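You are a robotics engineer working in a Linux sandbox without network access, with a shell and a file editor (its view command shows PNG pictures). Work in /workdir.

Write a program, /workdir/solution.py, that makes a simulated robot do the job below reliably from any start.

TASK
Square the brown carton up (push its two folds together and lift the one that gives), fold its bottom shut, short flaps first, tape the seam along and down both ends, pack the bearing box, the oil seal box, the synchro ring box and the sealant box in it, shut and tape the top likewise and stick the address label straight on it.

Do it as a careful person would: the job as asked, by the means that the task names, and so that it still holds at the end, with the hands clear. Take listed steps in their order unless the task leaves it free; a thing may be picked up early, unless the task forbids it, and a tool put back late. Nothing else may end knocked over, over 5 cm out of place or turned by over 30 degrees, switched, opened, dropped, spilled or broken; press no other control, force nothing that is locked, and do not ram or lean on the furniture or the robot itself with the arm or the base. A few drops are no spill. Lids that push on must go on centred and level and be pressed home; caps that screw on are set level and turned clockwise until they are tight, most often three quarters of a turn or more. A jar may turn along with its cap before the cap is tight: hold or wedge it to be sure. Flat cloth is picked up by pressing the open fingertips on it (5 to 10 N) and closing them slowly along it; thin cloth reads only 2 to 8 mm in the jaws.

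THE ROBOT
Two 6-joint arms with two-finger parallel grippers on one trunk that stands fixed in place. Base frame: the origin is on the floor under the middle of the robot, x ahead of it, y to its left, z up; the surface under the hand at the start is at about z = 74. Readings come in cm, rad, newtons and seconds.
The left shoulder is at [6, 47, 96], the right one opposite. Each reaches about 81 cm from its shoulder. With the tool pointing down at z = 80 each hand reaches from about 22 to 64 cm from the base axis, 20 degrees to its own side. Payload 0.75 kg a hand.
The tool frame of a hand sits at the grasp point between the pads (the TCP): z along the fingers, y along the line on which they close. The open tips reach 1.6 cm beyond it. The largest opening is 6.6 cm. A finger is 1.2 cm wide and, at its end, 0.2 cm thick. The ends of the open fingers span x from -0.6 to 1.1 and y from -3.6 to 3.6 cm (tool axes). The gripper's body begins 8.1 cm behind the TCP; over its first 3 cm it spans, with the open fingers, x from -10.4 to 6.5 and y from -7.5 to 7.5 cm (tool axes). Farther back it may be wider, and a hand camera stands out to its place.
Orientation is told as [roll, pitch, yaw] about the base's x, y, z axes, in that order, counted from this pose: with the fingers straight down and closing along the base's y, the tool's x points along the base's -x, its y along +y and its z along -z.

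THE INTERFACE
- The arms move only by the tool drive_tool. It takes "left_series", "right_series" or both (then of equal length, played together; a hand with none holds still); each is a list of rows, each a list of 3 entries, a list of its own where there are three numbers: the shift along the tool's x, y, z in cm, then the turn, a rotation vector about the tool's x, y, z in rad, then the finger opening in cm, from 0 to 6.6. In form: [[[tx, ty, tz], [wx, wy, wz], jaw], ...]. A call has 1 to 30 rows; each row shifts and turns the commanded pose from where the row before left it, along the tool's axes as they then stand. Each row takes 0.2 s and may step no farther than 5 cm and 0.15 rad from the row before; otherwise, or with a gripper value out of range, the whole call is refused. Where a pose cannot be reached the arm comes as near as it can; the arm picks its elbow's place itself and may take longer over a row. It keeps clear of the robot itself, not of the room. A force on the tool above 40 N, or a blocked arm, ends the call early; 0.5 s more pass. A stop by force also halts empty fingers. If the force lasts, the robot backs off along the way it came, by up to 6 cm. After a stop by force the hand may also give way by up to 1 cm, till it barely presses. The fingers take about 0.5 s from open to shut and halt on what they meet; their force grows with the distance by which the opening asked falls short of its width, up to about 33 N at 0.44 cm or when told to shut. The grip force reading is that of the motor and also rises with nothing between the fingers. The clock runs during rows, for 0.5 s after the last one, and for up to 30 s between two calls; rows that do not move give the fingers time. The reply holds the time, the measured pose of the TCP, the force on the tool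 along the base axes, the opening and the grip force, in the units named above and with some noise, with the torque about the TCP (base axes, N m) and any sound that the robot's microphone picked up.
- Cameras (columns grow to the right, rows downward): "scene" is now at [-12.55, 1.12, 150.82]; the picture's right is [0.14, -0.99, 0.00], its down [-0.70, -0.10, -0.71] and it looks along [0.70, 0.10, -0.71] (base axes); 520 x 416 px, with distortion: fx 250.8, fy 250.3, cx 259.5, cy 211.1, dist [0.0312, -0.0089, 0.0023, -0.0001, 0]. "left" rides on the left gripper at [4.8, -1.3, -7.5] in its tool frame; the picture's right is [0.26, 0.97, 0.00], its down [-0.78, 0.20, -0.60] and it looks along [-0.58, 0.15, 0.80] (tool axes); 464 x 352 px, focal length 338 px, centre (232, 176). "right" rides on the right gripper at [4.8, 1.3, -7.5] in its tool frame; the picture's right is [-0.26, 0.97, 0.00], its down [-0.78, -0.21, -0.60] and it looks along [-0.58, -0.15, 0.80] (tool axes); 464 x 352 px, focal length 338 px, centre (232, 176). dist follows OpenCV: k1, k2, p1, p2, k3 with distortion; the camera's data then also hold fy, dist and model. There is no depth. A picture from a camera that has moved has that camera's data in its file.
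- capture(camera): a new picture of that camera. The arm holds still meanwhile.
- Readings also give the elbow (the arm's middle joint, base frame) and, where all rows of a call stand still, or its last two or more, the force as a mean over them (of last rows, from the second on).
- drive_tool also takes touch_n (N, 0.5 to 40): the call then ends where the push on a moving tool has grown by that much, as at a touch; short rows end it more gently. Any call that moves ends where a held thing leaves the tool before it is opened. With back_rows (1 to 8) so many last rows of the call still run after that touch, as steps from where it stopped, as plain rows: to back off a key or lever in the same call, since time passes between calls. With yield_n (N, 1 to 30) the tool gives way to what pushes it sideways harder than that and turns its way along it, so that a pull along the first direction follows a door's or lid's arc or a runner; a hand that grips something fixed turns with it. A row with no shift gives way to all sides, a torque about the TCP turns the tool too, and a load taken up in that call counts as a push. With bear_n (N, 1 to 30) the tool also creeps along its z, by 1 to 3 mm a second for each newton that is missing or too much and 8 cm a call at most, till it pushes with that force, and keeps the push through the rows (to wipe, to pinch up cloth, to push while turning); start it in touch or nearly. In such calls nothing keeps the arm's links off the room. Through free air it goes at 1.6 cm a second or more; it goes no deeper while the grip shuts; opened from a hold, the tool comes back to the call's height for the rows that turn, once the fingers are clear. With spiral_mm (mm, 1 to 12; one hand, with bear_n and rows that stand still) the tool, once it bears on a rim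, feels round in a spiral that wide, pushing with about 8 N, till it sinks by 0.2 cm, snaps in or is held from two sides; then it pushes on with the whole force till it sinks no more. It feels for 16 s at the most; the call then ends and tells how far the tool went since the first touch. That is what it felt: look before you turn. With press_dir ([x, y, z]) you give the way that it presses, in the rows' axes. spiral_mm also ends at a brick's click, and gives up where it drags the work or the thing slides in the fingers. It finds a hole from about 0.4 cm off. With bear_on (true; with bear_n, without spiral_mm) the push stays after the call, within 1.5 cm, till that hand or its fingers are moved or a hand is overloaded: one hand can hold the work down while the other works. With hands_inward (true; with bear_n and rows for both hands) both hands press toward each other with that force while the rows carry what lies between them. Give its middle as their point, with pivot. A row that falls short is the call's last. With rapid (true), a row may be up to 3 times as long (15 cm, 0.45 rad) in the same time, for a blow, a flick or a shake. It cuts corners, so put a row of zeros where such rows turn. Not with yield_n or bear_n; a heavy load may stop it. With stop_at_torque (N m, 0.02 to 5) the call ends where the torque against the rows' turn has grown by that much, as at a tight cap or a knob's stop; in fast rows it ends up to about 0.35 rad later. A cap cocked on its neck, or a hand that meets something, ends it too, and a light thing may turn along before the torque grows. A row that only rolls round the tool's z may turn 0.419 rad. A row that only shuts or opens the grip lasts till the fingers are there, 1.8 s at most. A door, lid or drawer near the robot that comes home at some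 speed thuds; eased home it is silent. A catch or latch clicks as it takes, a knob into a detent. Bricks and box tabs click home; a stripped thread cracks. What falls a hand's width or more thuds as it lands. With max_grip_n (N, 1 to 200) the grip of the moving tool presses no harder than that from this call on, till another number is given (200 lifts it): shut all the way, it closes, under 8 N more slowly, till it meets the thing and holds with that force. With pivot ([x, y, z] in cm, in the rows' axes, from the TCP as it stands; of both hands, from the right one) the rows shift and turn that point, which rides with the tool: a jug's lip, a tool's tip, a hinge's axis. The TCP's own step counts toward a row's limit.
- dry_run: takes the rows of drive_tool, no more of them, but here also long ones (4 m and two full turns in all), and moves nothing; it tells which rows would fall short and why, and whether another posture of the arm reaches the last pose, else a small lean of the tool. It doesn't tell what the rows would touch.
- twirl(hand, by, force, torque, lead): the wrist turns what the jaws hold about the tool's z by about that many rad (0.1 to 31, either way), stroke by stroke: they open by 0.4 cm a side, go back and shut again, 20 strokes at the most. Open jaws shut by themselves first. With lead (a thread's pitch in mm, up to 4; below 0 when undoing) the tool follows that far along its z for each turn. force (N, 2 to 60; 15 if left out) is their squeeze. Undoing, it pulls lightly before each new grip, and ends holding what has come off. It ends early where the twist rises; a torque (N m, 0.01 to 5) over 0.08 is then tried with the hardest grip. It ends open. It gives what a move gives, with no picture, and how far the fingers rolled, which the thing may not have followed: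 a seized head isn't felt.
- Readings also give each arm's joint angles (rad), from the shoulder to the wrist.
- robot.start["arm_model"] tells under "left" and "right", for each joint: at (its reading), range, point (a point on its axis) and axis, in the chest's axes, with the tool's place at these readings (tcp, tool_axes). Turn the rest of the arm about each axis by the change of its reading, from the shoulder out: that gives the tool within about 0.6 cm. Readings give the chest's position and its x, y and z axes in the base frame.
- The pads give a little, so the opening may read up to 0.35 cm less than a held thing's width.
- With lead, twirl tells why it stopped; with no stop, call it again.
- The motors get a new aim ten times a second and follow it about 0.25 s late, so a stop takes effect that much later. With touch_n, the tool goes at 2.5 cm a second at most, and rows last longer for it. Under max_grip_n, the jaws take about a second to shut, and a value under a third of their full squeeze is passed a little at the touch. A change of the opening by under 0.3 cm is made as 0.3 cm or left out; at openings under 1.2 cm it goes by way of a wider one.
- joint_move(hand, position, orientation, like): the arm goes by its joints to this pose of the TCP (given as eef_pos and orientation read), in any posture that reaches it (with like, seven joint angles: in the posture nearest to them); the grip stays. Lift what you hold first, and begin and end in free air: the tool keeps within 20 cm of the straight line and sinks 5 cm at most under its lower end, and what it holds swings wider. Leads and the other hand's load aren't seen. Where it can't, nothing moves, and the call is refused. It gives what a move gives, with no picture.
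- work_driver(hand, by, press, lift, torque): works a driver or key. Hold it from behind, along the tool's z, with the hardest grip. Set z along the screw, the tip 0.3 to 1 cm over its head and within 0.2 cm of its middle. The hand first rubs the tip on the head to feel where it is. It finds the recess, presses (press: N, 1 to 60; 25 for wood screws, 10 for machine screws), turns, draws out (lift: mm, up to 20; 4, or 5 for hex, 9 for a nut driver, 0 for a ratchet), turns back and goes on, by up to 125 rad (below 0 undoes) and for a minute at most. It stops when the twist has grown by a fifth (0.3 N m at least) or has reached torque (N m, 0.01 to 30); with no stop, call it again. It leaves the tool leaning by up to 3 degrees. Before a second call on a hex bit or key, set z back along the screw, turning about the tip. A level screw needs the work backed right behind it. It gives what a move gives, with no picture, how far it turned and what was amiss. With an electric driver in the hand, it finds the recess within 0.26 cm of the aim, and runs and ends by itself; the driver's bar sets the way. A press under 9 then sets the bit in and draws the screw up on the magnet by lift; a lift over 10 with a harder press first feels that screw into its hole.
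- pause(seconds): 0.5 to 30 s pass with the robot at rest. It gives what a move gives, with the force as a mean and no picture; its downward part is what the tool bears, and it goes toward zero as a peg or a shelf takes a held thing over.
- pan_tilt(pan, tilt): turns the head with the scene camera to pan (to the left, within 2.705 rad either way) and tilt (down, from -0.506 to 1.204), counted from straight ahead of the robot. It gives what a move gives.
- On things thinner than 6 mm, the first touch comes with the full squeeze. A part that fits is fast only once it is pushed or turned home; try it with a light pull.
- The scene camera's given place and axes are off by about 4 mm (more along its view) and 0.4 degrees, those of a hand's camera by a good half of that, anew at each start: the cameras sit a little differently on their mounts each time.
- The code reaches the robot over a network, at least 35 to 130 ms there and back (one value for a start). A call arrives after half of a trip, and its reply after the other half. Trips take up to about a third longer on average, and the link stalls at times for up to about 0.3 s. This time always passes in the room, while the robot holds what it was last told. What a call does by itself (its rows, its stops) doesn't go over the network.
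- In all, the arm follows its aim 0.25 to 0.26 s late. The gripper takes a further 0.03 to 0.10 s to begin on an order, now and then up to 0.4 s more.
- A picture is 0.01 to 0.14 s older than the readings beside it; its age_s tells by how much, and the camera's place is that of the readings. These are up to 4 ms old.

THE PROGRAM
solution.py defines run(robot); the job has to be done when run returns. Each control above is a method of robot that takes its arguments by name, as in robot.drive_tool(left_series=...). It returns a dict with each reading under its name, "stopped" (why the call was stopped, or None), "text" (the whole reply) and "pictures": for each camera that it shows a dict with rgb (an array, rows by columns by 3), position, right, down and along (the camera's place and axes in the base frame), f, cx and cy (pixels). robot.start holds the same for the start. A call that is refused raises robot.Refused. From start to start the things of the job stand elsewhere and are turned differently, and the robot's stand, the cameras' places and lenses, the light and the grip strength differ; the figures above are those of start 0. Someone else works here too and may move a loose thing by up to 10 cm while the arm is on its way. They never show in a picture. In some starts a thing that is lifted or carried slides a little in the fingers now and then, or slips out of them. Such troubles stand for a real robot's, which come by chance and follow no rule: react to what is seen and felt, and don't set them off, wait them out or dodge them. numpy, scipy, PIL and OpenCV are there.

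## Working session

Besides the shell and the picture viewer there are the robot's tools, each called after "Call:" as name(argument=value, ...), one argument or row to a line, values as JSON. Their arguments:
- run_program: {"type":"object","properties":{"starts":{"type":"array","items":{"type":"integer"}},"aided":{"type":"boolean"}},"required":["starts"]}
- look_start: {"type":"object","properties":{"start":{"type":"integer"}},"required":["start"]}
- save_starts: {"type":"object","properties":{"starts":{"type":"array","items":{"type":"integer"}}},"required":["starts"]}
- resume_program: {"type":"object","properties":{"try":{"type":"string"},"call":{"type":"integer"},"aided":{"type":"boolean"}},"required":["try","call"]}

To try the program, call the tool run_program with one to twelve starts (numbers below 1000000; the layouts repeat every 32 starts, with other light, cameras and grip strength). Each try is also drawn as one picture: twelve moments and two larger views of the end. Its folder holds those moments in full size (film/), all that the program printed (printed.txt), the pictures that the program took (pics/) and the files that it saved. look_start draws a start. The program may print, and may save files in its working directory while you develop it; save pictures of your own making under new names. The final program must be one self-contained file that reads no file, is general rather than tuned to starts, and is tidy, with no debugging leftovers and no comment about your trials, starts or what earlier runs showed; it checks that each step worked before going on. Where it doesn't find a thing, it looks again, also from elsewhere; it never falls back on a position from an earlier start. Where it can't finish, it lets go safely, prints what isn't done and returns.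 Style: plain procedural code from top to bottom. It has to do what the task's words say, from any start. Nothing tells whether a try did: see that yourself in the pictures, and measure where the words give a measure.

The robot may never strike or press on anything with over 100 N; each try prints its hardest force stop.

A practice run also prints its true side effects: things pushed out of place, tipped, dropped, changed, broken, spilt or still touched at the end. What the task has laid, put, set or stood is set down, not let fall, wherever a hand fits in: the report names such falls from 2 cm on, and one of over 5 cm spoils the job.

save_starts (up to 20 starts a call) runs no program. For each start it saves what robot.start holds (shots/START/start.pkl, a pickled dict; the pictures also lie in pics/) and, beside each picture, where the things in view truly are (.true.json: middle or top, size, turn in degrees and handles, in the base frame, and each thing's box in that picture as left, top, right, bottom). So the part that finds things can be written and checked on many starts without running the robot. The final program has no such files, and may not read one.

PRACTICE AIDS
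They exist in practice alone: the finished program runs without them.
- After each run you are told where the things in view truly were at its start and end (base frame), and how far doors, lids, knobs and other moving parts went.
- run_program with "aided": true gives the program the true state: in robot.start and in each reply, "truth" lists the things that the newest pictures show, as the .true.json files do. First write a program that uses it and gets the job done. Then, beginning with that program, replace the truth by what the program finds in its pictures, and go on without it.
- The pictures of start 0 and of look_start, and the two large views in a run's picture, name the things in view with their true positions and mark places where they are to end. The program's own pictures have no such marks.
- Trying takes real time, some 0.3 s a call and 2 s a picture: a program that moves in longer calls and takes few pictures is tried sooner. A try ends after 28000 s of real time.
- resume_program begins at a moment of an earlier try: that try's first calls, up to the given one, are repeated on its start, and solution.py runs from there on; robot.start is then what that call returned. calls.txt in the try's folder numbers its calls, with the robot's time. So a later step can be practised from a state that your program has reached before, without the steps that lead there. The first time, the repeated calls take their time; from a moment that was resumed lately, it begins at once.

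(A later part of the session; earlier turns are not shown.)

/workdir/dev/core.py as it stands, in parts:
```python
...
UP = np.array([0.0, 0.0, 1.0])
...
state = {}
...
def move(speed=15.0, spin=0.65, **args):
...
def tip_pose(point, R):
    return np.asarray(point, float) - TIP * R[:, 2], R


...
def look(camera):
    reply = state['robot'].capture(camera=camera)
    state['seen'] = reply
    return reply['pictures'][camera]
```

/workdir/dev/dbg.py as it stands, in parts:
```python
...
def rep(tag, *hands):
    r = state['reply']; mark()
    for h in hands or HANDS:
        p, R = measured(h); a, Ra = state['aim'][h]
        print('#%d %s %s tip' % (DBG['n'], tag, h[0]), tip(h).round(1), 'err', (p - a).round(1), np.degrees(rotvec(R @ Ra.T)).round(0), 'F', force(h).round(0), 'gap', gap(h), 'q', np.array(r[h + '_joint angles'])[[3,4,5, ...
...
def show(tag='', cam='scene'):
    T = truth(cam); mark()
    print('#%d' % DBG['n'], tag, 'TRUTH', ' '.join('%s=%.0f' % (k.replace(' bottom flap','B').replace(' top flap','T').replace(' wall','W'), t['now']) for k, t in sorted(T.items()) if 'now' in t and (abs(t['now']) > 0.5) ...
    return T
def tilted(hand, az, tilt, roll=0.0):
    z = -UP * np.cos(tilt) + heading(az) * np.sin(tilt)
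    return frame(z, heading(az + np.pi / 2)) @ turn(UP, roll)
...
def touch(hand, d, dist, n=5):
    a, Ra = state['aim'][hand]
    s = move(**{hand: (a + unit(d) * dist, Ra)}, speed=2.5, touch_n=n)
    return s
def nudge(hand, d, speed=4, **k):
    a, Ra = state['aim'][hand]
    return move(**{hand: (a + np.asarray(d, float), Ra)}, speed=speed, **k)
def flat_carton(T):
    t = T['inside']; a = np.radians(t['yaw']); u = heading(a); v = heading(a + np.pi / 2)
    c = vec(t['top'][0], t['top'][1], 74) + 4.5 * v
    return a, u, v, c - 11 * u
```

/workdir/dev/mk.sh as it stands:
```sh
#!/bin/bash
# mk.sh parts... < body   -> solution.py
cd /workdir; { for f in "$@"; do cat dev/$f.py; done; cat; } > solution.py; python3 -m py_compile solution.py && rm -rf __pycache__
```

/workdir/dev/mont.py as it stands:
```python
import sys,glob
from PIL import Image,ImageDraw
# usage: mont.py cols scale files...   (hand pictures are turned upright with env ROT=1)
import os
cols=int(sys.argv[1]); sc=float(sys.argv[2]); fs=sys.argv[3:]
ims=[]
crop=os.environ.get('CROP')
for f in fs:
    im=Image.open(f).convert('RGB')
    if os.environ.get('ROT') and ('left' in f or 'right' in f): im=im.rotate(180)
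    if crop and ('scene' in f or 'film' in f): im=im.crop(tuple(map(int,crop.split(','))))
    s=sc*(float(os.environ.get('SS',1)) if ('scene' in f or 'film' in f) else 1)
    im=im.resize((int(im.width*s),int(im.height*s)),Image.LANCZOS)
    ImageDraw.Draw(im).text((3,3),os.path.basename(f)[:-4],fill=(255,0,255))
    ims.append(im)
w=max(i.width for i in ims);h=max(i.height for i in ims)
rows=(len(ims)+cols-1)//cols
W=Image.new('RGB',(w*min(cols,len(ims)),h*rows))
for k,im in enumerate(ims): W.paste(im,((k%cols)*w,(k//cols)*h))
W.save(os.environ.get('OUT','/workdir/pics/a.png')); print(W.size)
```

View /workdir/pics/a.png

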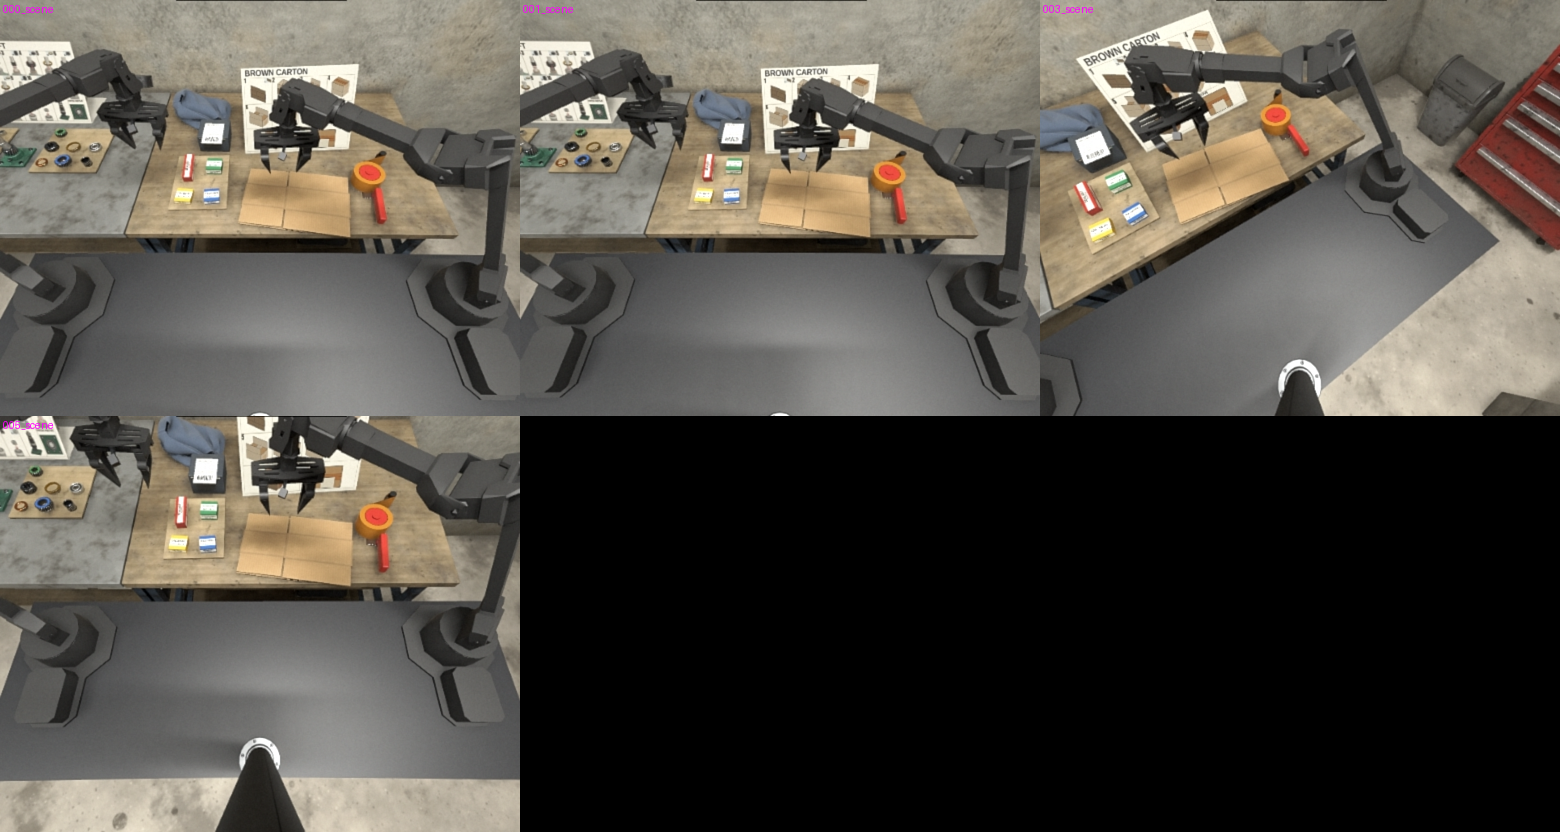

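```bash
cd /workdir; cat > dev/util.py <<'EOF'
import json,numpy as np,cv2
from PIL import Image
def load(f):
    d=json.load(open(f[:-4]+'.json')); d=d.get('camera',d) if isinstance(d.get('camera'),dict) else d
    p={k:(np.array(v,float) if isinstance(v,list) else v) for k,v in d.items()}
    p['rgb']=np.array(Image.open(f).convert('RGB')); return p
def ray(p,u,v):
    x=(u-p['cx'])/p['f'];y=(v-p['cy'])/p.get('fy',p['f'])
    if 'dist' in p: x,y=cv2.undistortPoints(np.array([[[x,y]]],float),np.eye(3),np.array(p['dist']))[0,0]
    return p['along']+x*p['right']+y*p['down']
def onz(p,u,v,z):
    d=ray(p,u,v); return p['position']+d*(z-p['position'][2])/d[2]
EOF
cat runs/014_start8/pics/005_scene.json | head -c 600; echo
dev/mk.sh core dbg <<'EOF'
def main(robot):
    T={t['name'].replace('brown carton ',''):t for t in robot.start['truth']}
    a,u,v,A=flat_carton(T); state['geo']=(a,u,v,A)
    P=lambda s,w,z: A+s*u+w*v+z*UP
    RL=tilted('left',a,0.4)
    RR=tilted('right',a+np.pi/2,0.3)
    move(left=tip_pose(P(2.5,-1,8),RL)+(6.6,), right=tip_pose(P(28,-14.5,10),RR)+(4,)); rep('over')
    move(left=tip_pose(P(2.5,-1,2.5),RL), right=tip_pose(P(28,-14.5,2.5),RR)); rep('near')
    touch('left',-UP,4); rep('touch','left'); nudge('left',-UP*0.6); rep('pin','left'); show()
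    move(right=tip_pose(P(28,-14.0,0.3),RR),speed=3); rep('down','right'); look('right')
    move(right=tip_pose(P(28,-11.6,0.3),RR),speed=3); rep('in','right'); show(); look('right')
    for ang in (20,40,60,80):
        b=np.radians(ang); r=6.0
        move(right=tip_pose(P(28,-5.1-r*np.cos(b),1+r*np.sin(b)),RR),speed=4); rep('arc%d'%ang,'right'); show()
    look('right')
EOF
```

```text
{"position": [-15.06, -0.0, 147.9], "right": [-0.0005, -1.0, 0.0], "down": [-0.9318, 0.0005, -0.363], "along": [0.363, -0.0002, -0.9318], "f": 262.7, "cx": 259.5, "cy": 211.1, "fy": 262.1, "dist": [0.0312, -0.0089, 0.0023, -0.0001, 0], "model": "radial", "age_s": 0.029}
```

Call:
run_program(
  starts=[8],
  aided=true,
)

```text
start 8: the program ran to its end; ended at 15 s after 19 calls; force stops 0; side effects: sp carton left is still touched; picture: runs/015_start8/film.png
truly, at the start (base frame, cm): bearing box middle [42.8, 17.0, 76.0], turned -85.0 degrees; brown carton inside top [39.2, -4.4, 81.8], turned -99.0 degrees; oil seal box middle [42.8, 26.6, 75.9], turned -94.0 degrees; synchro ring box middle [56.8, 17.4, 76.4], turned -92.0 degrees; sealant box middle [56.0, 26.9, 76.3], turned 3.0 degrees; address label middle [69.5, 18.5, 81.5], turned -91.0 degrees; brown carton left bottom flap middle [35.7, -0.3, 74.8], turned to 0.0 degrees (shut 90.0, open 0.0); brown carton front bottom flap middle [34.8, -3.7, 74.2], turned to 0.0 degrees (shut 90.0, open 0.0); brown carton left wall middle [44.1, -1.6, 74.8], turned to 2.0 degrees (shut 90.0, open 0.0); brown carton back bottom flap middle [32.6, -18.5, 75.1], turned to 0.0 degrees (shut 90.0, open 0.0); brown carton back wall middle [41.3, -19.9, 75.1], turned to 178.0 degrees (shut 90.0, open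 0.0); brown carton left top flap middle [52.5, -2.9, 74.8], turned to 0.0 degrees (shut 90.0, open 0.0); brown carton front top flap middle [52.4, -6.4, 74.2], turned to 0.0 degrees (shut 90.0, open 0.0); order board middle [51.2, 22.0, 74.4], turned -89.0 degrees; brown carton back top flap middle [50.1, -21.2, 75.1], turned to 0.0 degrees (shut 90.0, open 0.0); label feeder middle [72.1, 18.4, 77.7], turned -91.0 degrees
truly, at the end (base frame, cm): bearing box middle [42.8, 17.0, 76.0], turned -85.0 degrees; brown carton inside top [39.8, -4.5, 81.8], turned -96.0 degrees; oil seal box middle [42.8, 26.6, 75.9], turned -94.0 degrees; synchro ring box middle [56.8, 17.4, 76.4], turned -92.0 degrees; sealant box middle [56.0, 26.9, 76.3], turned 3.0 degrees; address label middle [69.5, 18.5, 81.5], turned -91.0 degrees; brown carton left wall middle [44.5, -1.4, 74.8], turned to 2.0 degrees (shut 90.0, open 0.0); brown carton back bottom flap middle [33.9, -19.0, 75.2], turned to -1.2 degrees (shut 90.0, open 0.0); brown carton left bottom flap middle [36.1, -0.6, 74.8], turned to 0.0 degrees (shut 90.0, open 0.0); brown carton left top flap middle [53.0, -2.3, 74.8], turned to 0.0 degrees (shut 90.0, open 0.0); brown carton back wall middle [42.7, -19.8, 75.1], turned to 178.0 degrees (shut 90.0, open 0.0); brown carton front bottom flap middle [35.3, -4.0, 74.2], turned to 0.0 degrees (shut 90.0, open 0.0); brown carton front top flap middle [53.0, -5.8, 74.2], turned to 0.0 degrees (shut 90.0, open 0.0); brown carton back top flap middle [51.5, -20.7, 75.1], turned to 0.0 degrees (shut 90.0, open 0.0); order board middle [51.2, 22.0, 74.4], turned -89.0 degrees; red tape gun middle [47.3, -39.2, 76.9], turned -7.0 degrees
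truly, parts that move: brown carton left bottom flap turns from 90 (shut) to 0 (open) degrees: 0 at the start, 0 to 0 on the way, 0 at the end; brown carton front bottom flap turns from 90 (shut) to 0 (open) degrees: 0 at the start, 0 to 0 on the way, 0 at the end; brown carton left wall turns from 90 (shut) to 0 (open) degrees: 2 at the start, 2 to 2 on the way, 2 at the end; brown carton back bottom flap turns from 90 (shut) to 0 (open) degrees: 0 at the start, -1.2 to 0.5 on the way, -1.2 at the end; brown carton back wall turns from 90 (shut) to 0 (open) degrees: 178 at the start, 178 to 178 on the way, 178 at the end; brown carton left top flap turns from 90 (shut) to 0 (open) degrees: 0 at the start, 0 to 0 on the way, 0 at the end; brown carton front top flap turns from 90 (shut) to 0 (open) degrees: 0 at the start, 0 to 0 on the way, 0 at the end; brown carton back top flap turns from 90 (shut) to 0 (open) degrees: 0 at the start, 0 to 0 on the way, 0 at the end
#1 over l tip [44.1  3.8 82.1] err [0.1 0.3 0.1] [ 0. -0.  0.] F [-8.  8.  1.] gap 6.61 q [ 1.2  0.4  1.  -1.2] 
#1 over r tip [ 26.8 -19.5  84. ] err [0.2 0.1 0. ] [-0.  0. -0.] F [ 4.  7. -2.] gap 4.0 q [ 2.2 -0.4  0.8  1.5] 
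#2 near l tip [44.4  3.4 77. ] err [ 0.4 -0.   0.5] [-0. -0.  0.] F [ 1. -1.  4.] gap 6.61 q [ 1.2  0.4  0.9 -1.2] 
#2 near r tip [ 27.  -19.2  77.2] err [0.3 0.4 0.7] [ 1. -0. -0.] F [1. 2. 4.] gap 4.0 q [ 2.2 -0.6  0.6  1.7] 
#3 touch l tip [44.3  3.5 75.1] err [0. 0. 0.] [0. 0. 0.] F [ 5. -2.  0.] gap 6.61 q [ 1.2  0.4  0.9 -1.3] stopped in row 6 (left hand): the force on the tool changed by as much as was asked; the commanded p
#4 pin l tip [44.3  3.5 75.1] err [-0.   0.   0.6] [0. 0. 0.] F [ 2. -2.  3.] gap 6.58 q [ 1.2  0.4  0.9 -1.3] 
#5  TRUTH backW=178 leftW=2 [([39.2, -4.4, 81.8], -99.0, None), ([47.3, -39.2, 76.9], -7.0, 0)]
#6 down r tip [ 27.2 -19.3  74.7] err [0.  0.4 0.4] [ 1. -1.  0.] F [-0.  2.  3.] gap 4.0 q [ 2.2 -0.6  0.5  1.8] 
#8 in r tip [ 29.2 -20.3  74.4] err [-0.3 -0.2  0.1] [-0.  0.  0.] F [-6. -5.  4.] gap 3.98 q [ 2.2 -0.6  0.5  1.7] 
#9  TRUTH backW=178 leftW=2 [([39.6, -4.4, 81.8], -97.0, None)]
#11 arc20 r tip [ 29.9 -20.6  76.2] err [-0.4 -0.4 -0.8] [-1.  1.  0.] F [-0. -1. -8.] gap 4.0 q [ 2.2 -0.5  0.5  1.6] 
#12  TRUTH backB=-1 backW=178 leftW=2 [([39.8, -4.5, 81.8], -96.0, None)]
#13 arc40 r tip [ 31.  -20.8  78.1] err [-0.4 -0.4 -0.7] [-1.  1.  0.] F [-1. -1. -6.] gap 4.0 q [ 2.2 -0.5  0.6  1.5] 
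#14  TRUTH backB=-1 backW=178 leftW=2 [([39.8, -4.5, 81.8], -96.0, None)]
#15 arc60 r tip [ 32.5 -21.   79.4] err [-0.5 -0.4 -0.8] [-1.  1.  0.] F [-1. -1. -6.] gap 4.0 q [ 2.1 -0.5  0.6  1.4] 
#16  TRUTH backB=-1 backW=178 leftW=2 [([39.8, -4.5, 81.8], -96.0, None)]
#17 arc80 r tip [ 34.5 -21.2  80.2] err [-0.4 -0.3 -0.7] [-1.  1. -0.] F [-2. -2. -5.] gap 4.0 q [ 2.1 -0.4  0.7  1.4] 
#18  TRUTH backB=-1 backW=178 leftW=2 [([39.8, -4.5, 81.8], -96.0, None)]
```

```bash
cd /workdir; ROT=1 CROP=200,130,420,260 SS=2.1 python3 dev/mont.py 3 1.0 runs/015_start8/pics/007_right.png runs/015_start8/pics/010_right.png runs/015_start8/pics/019_right.png runs/015_start8/pics/009_scene.png runs/015_start8/pics/012_scene.png runs/015_start8/pics/018_scene.png; python3 -c "
import sys; sys.path.insert(0,'dev')
from util import *
p=load('runs/014_start8/pics/005_scene.png')
print(onz(p,260,185,83.3),onz(p,260,363,83.3),onz(p,260,169,74))"
```

```text
[17.81729538 -0.15539097 83.3       ] [-24.69748388  -0.1035977   83.3       ] [28.31817466 -0.18495557 74.        ]Traceback (most recent call last):
  File "/workdir/dev/mont.py", line 9, in <module>
    im=Image.open(f).convert('RGB')
       ~~~~~~~~~~^^^
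    fp = builtins.open(filename, "rb")
FileNotFoundError: [Errno 2] No such file or directory: 'runs/015_start8/pics/007_right.png'
```

View /workdir/pics/a.png

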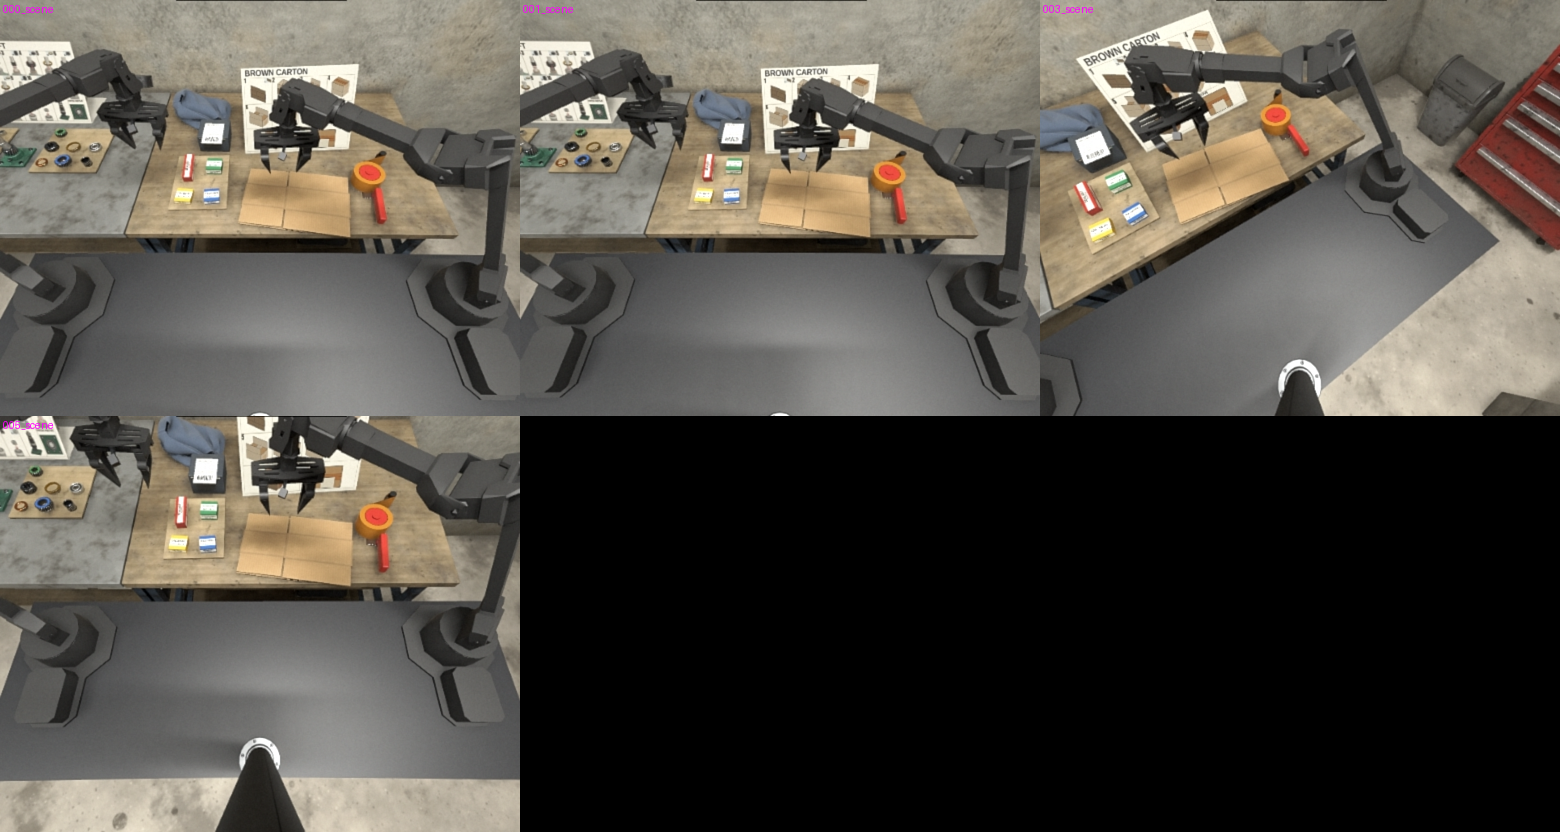

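```bash
cd /workdir; ls runs/015_start8/pics/*.png | xargs -n1 basename | tr '\n' ' '; ROT=1 CROP=200,130,420,260 SS=2.1 python3 dev/mont.py 3 0.9 $(ls runs/015_start8/pics/*right.png | tail -3)
```

```text
000_left.png 000_right.png 000_scene.png 006_scene.png 008_right.png 010_scene.png 011_right.png 013_scene.png 015_scene.png 017_scene.png 019_scene.png 020_right.png (1251, 316)
```

View /workdir/pics/a.png

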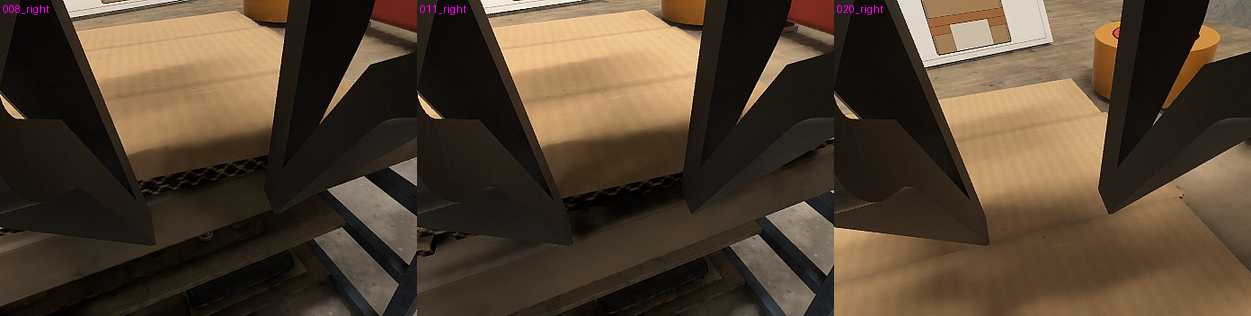

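```bash
cd /workdir; cat runs/005_start15/printed.txt | cut -c1-230 | head -50; sed -n '/^def run/,$p' runs/005_start15/solution.py | head -60; cat runs/005_start15/calls.txt | cut -c1-100 | head -40
```

```text
above l t=3 tip [42.2 10.6 90.1] err [-0.3  0.1  0.1] [ 0. -0. -0.] F [-8.  4.  1.] gap 5.0 q [ 0.4  1.6  0.6  0.9 -1.3] 
above r t=3 tip [ 42.5 -30.4  90.1] err [-0.   0.   0.1] [ 1. -0. -0.] F [-3. -0.  1.] gap 5.0 q [ 0.2  1.9  0.4  1.  -1.5] 
low l t=5 tip [42.7 10.2 76.5] err [ 0.1 -0.3  0.5] [-0. -0. -0.] F [ 1. -1.  3.] gap 5.0 q [ 0.7  1.7  0.8  0.6 -1.6] 
low r t=5 tip [ 42.7 -30.1  76.5] err [0.2 0.3 0.5] [ 1. -0. -0.] F [2. 1. 3.] gap 5.0 q [ 0.5  2.   0.6  0.7 -1.8] 
z75.0 l t=6 tip [42.6 10.3 75.5] err [ 0.1 -0.2  0.5] [-0. -0. -0.] F [-0.  0.  3.] gap 5.0 q [ 0.7  1.7  0.9  0.6 -1.6] 
z75.0 r t=6 tip [ 42.6 -30.1  75.4] err [0.1 0.3 0.4] [ 1. -0. -0.] F [-1. -1.  3.] gap 5.0 q [ 0.5  2.   0.6  0.6 -1.8] 
z74.5 l t=7 tip [42.5 10.3 74.8] err [ 0.  -0.2  0.3] [-0. -0. -0.] F [-3.  2.  4.] gap 5.0 q [ 0.7  1.7  0.9  0.6 -1.7] 
z74.5 r t=7 tip [ 42.5 -29.9  75. ] err [0.  0.5 0.5] [ 1. -0.  0.] F [-4. -1.  6.] gap 5.0 q [ 0.5  2.   0.6  0.6 -1.8] 
z74.0 l t=7 tip [42.6 10.2 74.7] err [ 0.1 -0.3  0.6] [-0. -1. -1.] F [-4.  3.  8.] gap 5.0 q [ 0.7  1.7  0.9  0.6 -1.7] 
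z74.0 r t=7 tip [ 42.4 -29.7  74.5] err [-0.1  0.8  0.5] [ 1. -0.  1.] F [-3. -1.  8.] gap 5.0 q [ 0.5  2.   0.6  0.6 -1.9] 
z73.5 l t=8 tip [42.6 10.  74.4] err [ 0.1 -0.5  0.9] [-1. -1. -1.] F [-5.  2.  9.] gap 4.97 q [ 0.7  1.7  0.9  0.6 -1.7] 
z73.5 r t=8 tip [ 42.6 -29.6  74.4] err [0.  0.9 0.9] [ 1. -1.  1.] F [-7. -2. 16.] gap 4.93 q [ 0.5  2.   0.6  0.6 -1.9] 
z73.0 l t=9 tip [42.6  9.8 74.2] err [ 0.1 -0.7  1.2] [-1. -2. -2.] F [-5.  1. 11.] gap 5.0 q [ 0.7  1.7  0.9  0.6 -1.7] 
z73.0 r t=9 tip [ 42.7 -29.5  74.3] err [0.2 1.  1.3] [ 1. -2.  1.] F [-11.  -2.  22.] gap 4.93 q [ 0.5  2.   0.7  0.6 -1.9] 
touch l t=11 tip [43.   8.5 74. ] err [0.5 0.5 0.2] [-0. -0.  1.] F [-8.  7.  4.] gap 5.0 q [ 0.8  1.6  0.8  0.6 -1.6] 
touch r t=11 tip [ 42.7 -28.7  74.2] err [ 0.2 -0.7  0.4] [ 1. -0. -2.] F [-7. -8.  6.] gap 4.97 q [ 0.5  2.   0.6  0.6 -1.8] 
 TRUTH {'right wall': 2.0, 'left wall': 2.0, 'leftT': 0.0, 'rightT': -0.0, 'back wall': 178.0, 'rightB': -0.0, 'leftB': 0.0} [('inside', [38.1, -2.3, 81.8], -90.0, None), ('brown carton', [42.6, -2.3, 74.2], -90.0, 0)]
push l t=12 tip [43.3  8.4 74. ] err [0.8 0.9 0.2] [ 0. -0.  0.] F [-10.  14.  10.] gap 5.04 q [ 0.8  1.6  0.8  0.6 -1.6] 
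push r t=12 tip [ 42.9 -28.7  74.2] err [ 0.4 -1.7  0. ] [ 0. -0. -1.] F [ -7. -10.   2.] gap 5.0 q [ 0.5  2.   0.6  0.6 -1.8] 
 TRUTH {'right wall': 2.0, 'left wall': 2.0, 'leftT': 0.0, 'rightT': -0.0, 'back wall': 178.0, 'rightB': -0.0, 'leftB': 0.0} [('inside', [38.3, -2.3, 81.8], -91.0, None), ('brown carton', [42.7, -2.4, 74.2], -91.0, 0)]
a10 l t=14 tip [43.3  8.4 74. ] err [0.8 0.9 0.2] [ 0. -0.  0.] F [-8. 12.  9.] gap 5.0 q [ 0.8  1.6  0.8  0.6 -1.6] 
a10 r t=14 tip [ 42.6 -28.6  76. ] err [ 0.1 -1.4 -0.8] [-0.  1. -1.] F [ 4. -5. -8.] gap 5.0 q [ 0.5  2.   0.6  0.7 -1.7] 
 TRUTH {'right wall': 2.0, 'left wall': 2.0, 'leftT': 0.0, 'rightT': -0.0, 'back wall': 178.0, 'rightB': -0.0, 'leftB': 0.0} [('inside', [38.4, -2.0, 82.3], -91.0, None), ('brown carton', [42.8, -2.4, 74.7], -91.0, 3)]
a20 l t=15 tip [43.4  8.4 74. ] err [0.9 0.9 0.2] [ 0. -0.  0.] F [-8. 13.  9.] gap 5.04 q [ 0.8  1.6  0.8  0.6 -1.6] 
a20 r t=15 tip [ 42.6 -28.5  78.1] err [ 0.1 -1.8 -1.1] [-0.  1. -1.] F [-0. -8. -6.] gap 5.0 q [ 0.4  2.   0.5  0.7 -1.6] 
 TRUTH {'left wall': 2.0, 'right wall': 2.0, 'leftT': 0.0, 'rightT': -0.0, 'back wall': 178.0, 'rightB': -0.0, 'leftB': 0.0} [('inside', [38.4, -1.5, 83.0], -91.0, None), ('brown carton', [42.9, -2.3, 75.3], -91.0, 6)]
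a35 l t=16 tip [43.4  8.5 74. ] err [0.9 1.  0.2] [ 0. -0.  0.] F [-8. 13. 11.] gap 5.04 q [ 0.8  1.6  0.8  0.6 -1.6] 
a35 r t=16 tip [ 43.1 -27.9  81.4] err [ 0.6 -2.9 -1.1] [-1.  1. -2.] F [ -1. -13.  -5.] gap 5.0 q [ 0.4  1.9  0.5  0.8 -1.5] 
 TRUTH {'left wall': 2.0, 'right wall': 2.0, 'leftT': 0.0, 'rightT': -0.0, 'back wall': 178.0, 'rightB': -0.0, 'leftB': 0.0} [('inside', [38.5, -0.7, 83.8], -91.0, None), ('brown carton', [42.9, -2.2, 76.3], -91.0, 11)]
a55 l t=18 tip [43.9  9.  74. ] err [1.4 1.5 0.2] [ 0. -1.  1.] F [-6. 14. 11.] gap 5.04 q [ 0.8  1.6  0.8  0.6 -1.6] 
a55 r t=18 tip [ 44.6 -26.3  85. ] err [ 2.1 -4.8 -0.8] [-2. -0. -3.] F [ -0. -21.   0.] gap 5.0 q [ 0.3  1.8  0.4  0.9 -1.4] 
 TRUTH {'left wall': 2.1, 'right wall': 2.0, 'leftT': 0.0, 'rightT': -0.0, 'back wall': 178.0, 'leftB': 0.0, 'rightB': -0.0, 'frontT': 0.0} [('inside', [39.0, 0.8, 84.6], -90.0, None), ('brown carton', [43.5, -1.4, 77.3], -90.0, 1
a75 l t=20 tip [44.3  9.5 74. ] err [1.8 2.  0.2] [ 0. -1.  1.] F [1. 0. 2.] gap 5.0 q [ 0.8  1.6  0.8  0.6 -1.6] stopped in row 5 (right hand): the arm was blocked (hand on something outside); the commanded pose is now the 
a75 r t=20 tip [ 45.7 -25.5  86.6] err [0. 0. 0.] [0. 0. 0.] F [3. 0. 2.] gap 5.0 q [ 0.3  1.8  0.3  0.9 -1.4] stopped in row 5 (right hand): the arm was blocked (hand on something outside); the commanded pose is now the 
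 TRUTH {'left wall': 2.1, 'right wall': 2.1, 'leftT': 0.0, 'rightT': -0.0, 'back wall': 178.0, 'leftB': 0.0, 'rightB': -0.0, 'frontT': 0.0} [('inside', [39.6, 1.6, 85.0], -89.0, None), ('brown carton', [44.1, -0.8, 77.7], -89.0, 1
a90 l t=23 tip [46.  11.4 74.1] err [3.4 3.9 0.3] [ 0. -2.  2.] F [-0.  1.  2.] gap 5.0 q [ 0.8  1.6  0.8  0.6 -1.6] stopped in row 12 (right hand): the arm was blocked (hand on something outside); the commanded pose is now the
a90 r t=23 tip [ 47.2 -23.1  88. ] err [0. 0. 0.] [0. 0. 0.] F [4. 2. 2.] gap 5.0 q [ 0.4  1.6  0.3  1.  -1.2] stopped in row 12 (right hand): the arm was blocked (hand on something outside); the commanded pose is now the
 TRUTH {'left wall': 4.1, 'right wall': 4.1, 'leftT': 0.0, 'rightT': -0.0, 'back wall': 175.9, 'leftB': 0.0, 'rightB': -0.0, 'frontT': 0.0} [('inside', [41.2, 3.7, 85.1], -90.0, None), ('brown carton', [45.7, 1.1, 77.9], -90.0, 20
a105 l t=26 tip [46.7 12.3 74.2] err [4.1 4.7 0.4] [ 1. -3.  2.] F [0. 5. 3.] gap 4.97 q [ 0.8  1.6  0.8  0.6 -1.7] 
a105 r t=26 tip [ 44.2 -11.6  89.1] err [ 1.6 -1.7  1.2] [ 1. -2. -2.] F [ -7. -13.  10.] gap 4.97 q [ 0.5  1.5  0.3  1.  -1. ] 
 TRUTH {'left wall': 84.8, 'right wall': 84.8, 'leftT': 0.0, 'leftB': 0.0, 'rightB': -0.0, 'back wall': 95.2, 'rightT': -0.0, 'backB': 0.0} [('inside', [41.6, 0.8, 81.8], -91.0, None), ('brown carton', [46.0, 0.7, 74.2], -91.0, 0)
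a120 l t=28 tip [47.4 12.7 74.6] err [4.8 5.2 0.8] [ 0. -2.  4.] F [1. 8. 7.] gap 4.97 q [ 0.7  1.6  0.8  0.6 -1.6] 
a120 r t=28 tip [44.3 -7.4 89. ] err [ 1.7 -1.   2.4] [ 2. -2. -3.] F [-3. -9. 19.] gap 4.97 q [ 0.5  1.4  0.3  1.  -1. ] 
 TRUTH {'left wall': 100.8, 'leftT': 0.0, 'right wall': 100.8, 'rightB': -0.0, 'leftB': 0.0, 'back wall': 79.2, 'rightT': -0.0, 'backB': 0.0} [('inside', [41.6, 0.9, 81.8], -92.0, None), ('brown carton', [46.1, 0.7, 74.2], -92.0, 
def run(robot):
    begin(robot)
    RL=tilted('left',-np.pi/2,0.55); RR=tilted('right',np.pi/2,0.35)
    x=42.5
    move(left=tip_pose([x,10.5,90],RL)+(5,), right=tip_pose([x,-30.5,90],RR)+(5,)); rep('above')
    move(left=tip_pose([x,10.5,76],RL), right=tip_pose([x,-30.5,76],RR)); rep('low')
    look('left'); look('right')
    for z in (75,74.5,74,73.5,73):
        move(left=tip_pose([x,10.5,z],RL), right=tip_pose([x,-30.5,z],RR)); rep('z%.1f'%z)
    move(left=tip_pose([x,10.5,73.8],RL), right=tip_pose([x,-30.5,73.8],RR))
    move(left=tip_pose([x,8,73.8],RL), right=tip_pose([x,-28,73.8],RR),speed=4); rep('touch'); show()
    move(left=tip_pose([x,7.5,73.8],RL), right=tip_pose([x,-27,74.2],RR),speed=4); rep('push'); show()
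    look('left'); look('right')
    for a in (10,20,35,55,75,90,105,120):
        t=np.radians(a)
        move(right=tip_pose([x,-13.5-14*np.cos(t),74.4+14*np.sin(t)],RR),speed=5); rep('a%d'%a); show()
1 3.2 s drive_tool
2 4.8 s drive_tool
3 4.9 s capture
4 5.0 s capture
5 5.8 s drive_tool
6 6.6 s drive_tool
7 7.4 s drive_tool
8 8.2 s drive_tool
9 9.0 s drive_tool
10 9.8 s drive_tool
11 11.1 s drive_tool
12 11.2 s capture
13 12.2 s drive_tool
14 12.3 s capture
15 12.4 s capture
16 12.5 s capture
17 13.7 s drive_tool
18 13.8 s capture
19 15.0 s drive_tool
20 15.1 s capture
21 16.5 s drive_tool
22 16.6 s capture
23 18.2 s drive_tool
24 18.2 s capture
25 19.7 s drive_tool
26 19.8 s capture
27 22.6 s drive_tool
28 22.7 s capture
29 26.1 s drive_tool
30 26.2 s capture
31 27.6 s drive_tool
32 27.7 s capture
```

```bash
cd /workdir; cat runs/006_start15/printed.txt | cut -c1-200 | head -40; sed -n '/^def main/,$p;' runs/006_start15/solution.py | head -40
```

```text
#3 touch l tip [42.7  7.6 74.1] err [1.2 1.6 0.3] [ 0. -0.  0.] F [-11.  17.  12.] gap 5.08 q [ 1.6  0.8  0.6 -1.6] 
#3 touch r tip [ 42.6 -29.2  74.2] err [ 0.6 -0.7  0.4] [ 1. -1. -0.] F [-0. -7.  8.] gap 5.0 q [ 2.   0.6  0.6 -1.8] 
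#4 shift l tip [44.1  5.6 74.1] err [2.5 2.5 0.3] [ 0. -1.  2.] F [-8. 18. 11.] gap 5.0 q [ 1.5  0.8  0.6 -1.4] 
#4 shift r tip [ 43.  -31.4  74.2] err [ 1.  -0.4  0.4] [ 1. -1. -1.] F [ 6. -3.  6.] gap 5.0 q [ 2.   0.7  0.6 -1.9] 
#5 lifted l tip [43.5  4.8 74.1] err [2.  1.8 0.3] [ 0. -1.  2.] F [-4. 12.  8.] gap 5.0 q [ 1.5  0.8  0.6 -1.4] 
#5 lifted r tip [ 42.2 -29.7  87.1] err [ 0.2 -1.2 -0.9] [ 0.  1. -2.] F [ 0. -5. -4.] gap 5.0 q [ 1.9  0.4  0.9 -1.5] 
#6  TRUTH backW=178 leftW=2 [([39.1, -2.4, 85.2], -92.0, None), ([43.5, -5.3, 78.0], -92.0, 21)]
#7 sq1 l tip [43.5  4.8 74.1] err [2.4 2.3 0.3] [ 0. -1.  2.] F [-4. 15. 10.] gap 5.0 q [ 1.5  0.8  0.6 -1.4] 
#7 sq1 r tip [ 42.2 -29.5  87.5] err [ 0.6 -2.1 -0.5] [-0.  1. -3.] F [  2. -10.  -1.] gap 5.0 q [ 1.9  0.4  0.9 -1.5] 
#8  TRUTH backW=178 leftW=2 [([39.1, -2.3, 85.3], -92.0, None), ([43.5, -5.3, 78.2], -92.0, 21)]
#9 sq2 l tip [43.5  4.8 74.1] err [2.9 2.8 0.3] [ 0. -1.  2.] F [-4. 18. 12.] gap 5.0 q [ 1.5  0.7  0.6 -1.4] 
#9 sq2 r tip [ 42.4 -29.4  87.7] err [ 1.3 -3.1 -0.3] [-0.  0. -3.] F [  5. -14.   2.] gap 5.0 q [ 1.9  0.4  0.9 -1.5] 
#10  TRUTH backW=178 leftW=2 [([39.2, -2.3, 85.3], -92.0, None), ([43.5, -5.3, 78.2], -92.0, 22)]
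#11 sq3 l tip [43.6  4.8 74.1] err [3.4 3.3 0.3] [ 1. -1.  2.] F [-4. 20. 14.] gap 5.04 q [ 1.5  0.7  0.6 -1.4] 
#11 sq3 r tip [ 42.5 -29.3  87.8] err [ 1.8 -4.1 -0.2] [-1. -0. -3.] F [  5. -18.   5.] gap 5.0 q [ 1.9  0.4  0.9 -1.5] 
#12  TRUTH backW=178 leftW=2 [([39.2, -2.2, 85.4], -92.0, None), ([43.6, -5.3, 78.3], -92.0, 22)]
#13 sq4 l tip [43.6  4.8 74.1] err [3.9 3.8 0.3] [ 1. -1.  3.] F [-4. 24. 17.] gap 5.04 q [ 1.5  0.7  0.6 -1.4] 
#13 sq4 r tip [ 42.6 -29.3  87.7] err [ 2.3 -5.2 -0.3] [-2. -1. -3.] F [  6. -26.   8.] gap 5.0 q [ 1.9  0.4  0.9 -1.4] 
#14  TRUTH backW=178 leftW=2 [([39.3, -2.2, 85.4], -92.0, None), ([43.6, -5.3, 78.2], -92.0, 22)]
#15 sq5 l tip [43.6  4.8 74.1] err [0. 0. 0.] [0. 0. 0.] F [-1. -0.  4.] gap 5.04 q [ 1.5  0.7  0.6 -1.4] stopped in row 1 (right hand): the arm was blocked (hand on something outside); the commanded 
#15 sq5 r tip [ 42.6 -29.4  87.8] err [0. 0. 0.] [0. 0. 0.] F [ 1. -0. -0.] gap 5.0 q [ 1.9  0.4  0.9 -1.4] stopped in row 1 (right hand): the arm was blocked (hand on something outside); the commande
#16  TRUTH backW=178 leftW=2 [([39.3, -2.3, 85.4], -92.0, None), ([43.7, -5.3, 78.3], -92.0, 22)]
#17 sq6 l tip [43.8  4.8 74.2] err [0. 0. 0.] [0. 0. 0.] F [0. 1. 3.] gap 5.0 q [ 1.5  0.7  0.6 -1.4] stopped in row 11 (right hand): the arm was blocked (hand on something outside); the commanded pos
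#17 sq6 r tip [ 42.8 -29.6  87.6] err [0. 0. 0.] [0. 0. 0.] F [-0. -1.  0.] gap 5.0 q [ 1.9  0.3  0.9 -1.4] stopped in row 11 (right hand): the arm was blocked (hand on something outside); the command
#18  TRUTH backW=178 leftW=2 [([39.5, -2.4, 85.3], -92.0, None), ([43.8, -5.3, 78.2], -92.0, 22)]
#19 90 l tip [46.1  8.1 74.2] err [0. 0. 0.] [0. 0. 0.] F [-2.  3.  4.] gap 5.0 q [ 1.6  1.3  0.6 -2. ] stopped in row 10 (right hand): the arm was blocked (hand on something outside); the commanded p
#19 90 r tip [ 45.9 -26.   87.8] err [0. 0. 0.] [0. 0. 0.] F [ 8.  3. -0.] gap 5.0 q [ 1.7  0.3  0.9 -1.3] stopped in row 10 (right hand): the arm was blocked (hand on something outside); the commande
#20  TRUTH backW=178 leftW=2 [([42.3, 1.1, 85.4], -91.0, None), ([46.7, -1.9, 78.3], -91.0, 22)]
#21 rel r tip [ 44.2 -25.6  88.1] err [ 1.6 -2.4  0.1] [-1. -1. -4.] F [ 9. -7.  4.] gap 5.0 q [ 1.8  0.4  0.9 -1.3] 
#22  TRUTH backW=178 leftW=2 [([42.0, 1.5, 85.4], -94.0, None), ([46.2, -1.7, 78.4], -94.0, 23)]
#23 over l tip [48.6 11.  74.3] err [2.5 2.9 0.1] [ 1. -1.  2.] F [-1.  3.  2.] gap 5.0 q [ 1.6  1.2  0.6 -2. ] stopped in row 8 (right hand): the arm was blocked (hand on something outside); the comm
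#23 over r tip [ 45.9 -23.2  87.7] err [0. 0. 0.] [0. 0. 0.] F [ 8.  3. -1.] gap 5.0 q [ 1.7  0.3  0.9 -1.2] stopped in row 8 (right hand): the arm was blocked (hand on something outside); the command
#24  TRUTH backW=178 leftW=2 [([44.3, 4.1, 85.3], -95.0, None), ([48.4, 0.8, 78.2], -95.0, 22)]
#25 rel r tip [ 42.9 -23.5  87.8] err [ 0.4 -0.2 -0.2] [ 0. -0. -1.] F [10.  4. -2.] gap 5.0 q [ 1.8  0.4  0.9 -1.4] 
#26  TRUTH backW=178 leftW=2 [([43.6, 4.3, 85.4], -100.0, None), ([47.5, 0.7, 78.3], -100.0, 22)]
#28 10s TRUTH backW=178 leftW=2 [([43.6, 4.3, 85.4], -101.0, None), ([47.4, 0.6, 78.3], -101.0, 22)]
def main(robot):
    RL=tilted('left',-np.pi/2,0.55); RR=tilted('right',np.pi/2,0.35)
    x=42.5
    move(left=tip_pose([x,10.5,90],RL)+(5,), right=tip_pose([x,-30.5,90],RR)+(5,))
    move(left=tip_pose([x,10.5,73.8],RL), right=tip_pose([x,-30.5,73.8],RR))
    move(left=tip_pose([x-1,6,73.8],RL), right=tip_pose([x-0.5,-28.5,73.8],RR),speed=4); rep('touch')
    move(left=tip_pose([x-1,3,73.8],RL), right=tip_pose([x-0.5,-31,73.8],RR),speed=4); rep('shift')
    move(right=[tip_pose([x-0.5,-31,78],RR),tip_pose([x-0.5,-29.5,84],RR),tip_pose([x-0.5,-28.5,88],RR)],speed=6); rep('lifted'); show()
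    for k in range(1,7):
        move(left=tip_pose([x-1-0.45*k,3-0.5*k,73.8],RL),right=tip_pose([x-0.5-0.45*k,-28.5+1.1*k,88],RR),speed=4); rep('sq%d'%k); T=show()
        if T['left wall']['now']>15: break
    y=tip('left')[1]
    RL2=tilted('left',-np.pi/2,0.8)
    move(left=tip_pose([x-0.5,y-0.5,74.0],RL2),right=tip_pose([x,y-22.5,88],RR),speed=6); rep('90'); show()
    move(right=tip_pose([x,y-28,88],RR),speed=6); rep('rel','right'); show()
    move(right=tip_pose([x,y-18,87.5],RR),speed=6); rep('over'); show()
    move(right=tip_pose([x,y-28,88],RR),speed=6); rep('rel','right'); show()
    state['robot'].pause(seconds=10); show('10s')
```

```bash
cd /workdir; dev/mk.sh core dbg <<'EOF'
def main(robot):
    RL=tilted('left',-np.pi/2,0.55); RR=tilted('right',np.pi/2,0.35)
    x=42.5; t=np.radians(105)
    state['aim']['right']=tip_pose([x,-13.5-14*np.cos(t),74.4+14*np.sin(t)],RR)
    state['jaw']={'left':5,'right':5}
    rep('start'); show()
    for k in range(4):
        nudge('right',[0,-2,0.3]); rep('back','right'); show()
    robot.pause(seconds=10); show('10s')
    nudge('right',[0,-4,0]); show()
EOF
```

```text
(no output)
```

Call:
resume_program(
  try="005_start15",
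  call=27,
  aided=true,
)

```text
start 15: the program ran to its end; ended at 40 s after 13 calls; force stops 0; side effects: none; picture: runs/016_start15/film.png
truly, at the start (base frame, cm): brown carton middle [42.5, -2.5, 74.2], turned -90.0 degrees; bearing box middle [33.5, 17.7, 76.0], turned -86.0 degrees; brown carton inside top [38.0, -2.5, 81.8], turned -90.0 degrees; oil seal box middle [33.8, 27.3, 75.9], turned -95.0 degrees; synchro ring box middle [47.5, 17.7, 76.4], turned -93.0 degrees; sealant box middle [47.0, 27.3, 76.3], turned 2.0 degrees; address label middle [63.4, 18.0, 81.5], turned -90.0 degrees; order board middle [42.0, 22.5, 74.4], turned -90.0 degrees; brown carton left bottom flap middle [34.0, 1.0, 74.8], turned to 0.0 degrees (shut 90.0, open 0.0); brown carton front bottom flap middle [33.6, -2.5, 74.2], turned to 0.0 degrees (shut 90.0, open 0.0); brown carton back bottom flap middle [33.6, -17.5, 75.1], turned to 0.0 degrees (shut 90.0, open 0.0); brown carton left wall middle [42.5, 1.0, 74.8], turned to 2.0 degrees (shut 90.0, open 0.0); brown carton back wall middle [42.5, -17.5, 75.1], turned to 178.0 degrees (shut 90.0, open 0.0); brown carton left top flap middle [51.0, 1.0, 74.8], turned to 0.0 degrees (shut 90.0, open 0.0); label feeder middle [66.0, 18.0, 77.7], turned -90.0 degrees; brown carton front top flap middle [51.4, -2.5, 74.2], turned to 0.0 degrees (shut 90.0, open 0.0)
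truly, at the end (base frame, cm): brown carton middle [45.7, 0.3, 74.2], turned -90.0 degrees; bearing box middle [33.9, 18.1, 76.0], turned -84.0 degrees; brown carton inside top [41.3, 0.3, 81.9], turned -90.0 degrees; oil seal box middle [33.9, 27.7, 75.9], turned -93.0 degrees; synchro ring box middle [48.5, 19.7, 76.4], turned -86.0 degrees; sealant box middle [47.0, 28.2, 76.3], turned 4.0 degrees; address label middle [63.4, 18.0, 81.5], turned -90.0 degrees; brown carton left wall middle [45.7, 3.8, 74.8], turned to 2.0 degrees (shut 90.0, open 0.0); brown carton left top flap middle [54.2, 3.9, 74.8], turned to 0.1 degrees (shut 90.0, open 0.0); order board middle [42.2, 23.2, 74.4], turned -88.0 degrees; brown carton left bottom flap middle [37.2, 3.8, 74.8], turned to 0.1 degrees (shut 90.0, open 0.0); red tape gun middle [44.9, -40.4, 76.9], turned 0.0 degrees; brown carton front bottom flap middle [36.8, 0.3, 74.2], turned to -0.0 degrees (shut 90.0, open 0.0); label feeder middle [66.0, 18.0, 77.7], turned -90.0 degrees; brown carton right wall middle [45.8, -18.2, 74.4], turned to 2.0 degrees (shut 90.0, open 0.0); brown carton right top flap middle [54.3, -18.1, 74.4], turned to 0.1 degrees (shut 90.0, open 0.0)
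truly, parts that move: brown carton left bottom flap turns from 90 (shut) to 0 (open) degrees: 0 at the start, 0 to 0.1 on the way, 0.1 at the end; brown carton front bottom flap turns from 90 (shut) to 0 (open) degrees: 0 at the start, 0 to 0 on the way, -0 at the end; brown carton back bottom flap turns from 90 (shut) to 0 (open) degrees: 0 at the start, 0 to 0 on the way, 0 at the end; brown carton left wall turns from 90 (shut) to 0 (open) degrees: 2 at the start, 2 to 4.1 on the way, 2 at the end; brown carton back wall turns from 90 (shut) to 0 (open) degrees: 178 at the start, 175.9 to 178 on the way, 178 at the end; brown carton left top flap turns from 90 (shut) to 0 (open) degrees: 0 at the start, 0 to 0.1 on the way, 0.1 at the end; brown carton front top flap turns from 90 (shut) to 0 (open) degrees: 0 at the start, 0 to 0 on the way, -0 at the end; brown carton back top flap turns from 90 (shut) to 0 (open) degrees: 0 at the start, 0 to 0.3 on the way, 0.3 at the end
#0 start l tip [46.  11.4 74.1] err [0. 0. 0.] [0. 0. 0.] F [-2.  1.  3.] gap 5.0 q [ 1.6  0.8  0.6 -1.6] stopped in row 12 (right hand): the arm was blocked (hand on something outside); the commanded pose 
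#0 start r tip [ 47.2 -23.1  87.9] err [  4.6 -13.1   0. ] [-3. -2. -5.] F [6. 1. 1.] gap 5.0 q [ 1.6  0.3  1.  -1.2] stopped in row 12 (right hand): the arm was blocked (hand on something outside); the commanded pose 
#1  TRUTH backW=176 leftW=4 [([41.2, 3.7, 85.1], -90.0, None), ([45.7, 1.1, 77.9], -90.0, 20)]
#2 back r tip [ 46.9 -24.9  87.6] err [  4.3 -13.   -0.6] [-3. -2. -4.] F [10.  4. -2.] gap 5.0 q [ 1.7  0.3  1.  -1.3] 
#3  TRUTH backW=178 leftW=2 [([41.3, 0.3, 81.9], -90.0, None), ([45.7, 0.3, 74.2], -90.0, 0), ([44.9, -40.4, 76.9], 0.0, 0)]
#4 back r tip [ 46.9 -26.8  88. ] err [  4.3 -12.8  -0.5] [-3. -2. -4.] F [10.  4. -4.] gap 5.0 q [ 1.7  0.3  1.  -1.3] 
#5  TRUTH backW=178 leftW=2 [([41.3, 0.3, 81.9], -90.0, None), ([45.7, 0.3, 74.2], -90.0, 0), ([44.9, -40.4, 76.9], 0.0, 0)]
#6 back r tip [ 46.7 -28.7  88.5] err [  4.1 -12.7  -0.3] [-3. -2. -4.] F [ 9.  3. -2.] gap 5.0 q [ 1.7  0.3  1.  -1.4] 
#7  TRUTH backW=178 leftW=2 [([41.3, 0.3, 81.9], -90.0, None), ([45.7, 0.3, 74.2], -90.0, 0), ([44.9, -40.4, 76.9], 0.0, 0)]
#8 back r tip [ 46.5 -30.7  88.9] err [  4.  -12.8  -0.2] [-3. -2. -5.] F [11.  3. -2.] gap 5.0 q [ 1.8  0.3  1.  -1.4] 
#9  TRUTH backW=178 leftW=2 [([41.3, 0.3, 81.9], -90.0, None), ([45.7, 0.3, 74.2], -90.0, 0), ([44.9, -40.4, 76.9], 0.0, 0)]
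#10 10s TRUTH backW=178 leftW=2 [([41.3, 0.3, 81.9], -90.0, None), ([45.7, 0.3, 74.2], -90.0, 0), ([44.9, -40.4, 76.9], 0.0, 0)]
#12  TRUTH backW=178 leftW=2 [([41.3, 0.3, 81.9], -90.0, None), ([45.7, 0.3, 74.2], -90.0, 0), ([44.9, -40.4, 76.9], 0.0, 0)]
```

```bash
cd /workdir; head -8 runs/015_start8/calls.txt; head -5 runs/016_start15/calls.txt
```

```text
1 3.4 s drive_tool
2 4.5 s drive_tool
3 6.3 s drive_tool
4 7.0 s drive_tool
5 7.1 s capture
6 8.7 s drive_tool
7 8.7 s capture
8 10.1 s drive_tool
1 3.2 s drive_tool
2 4.8 s drive_tool
3 4.9 s capture
4 5.0 s capture
5 5.8 s drive_tool
```

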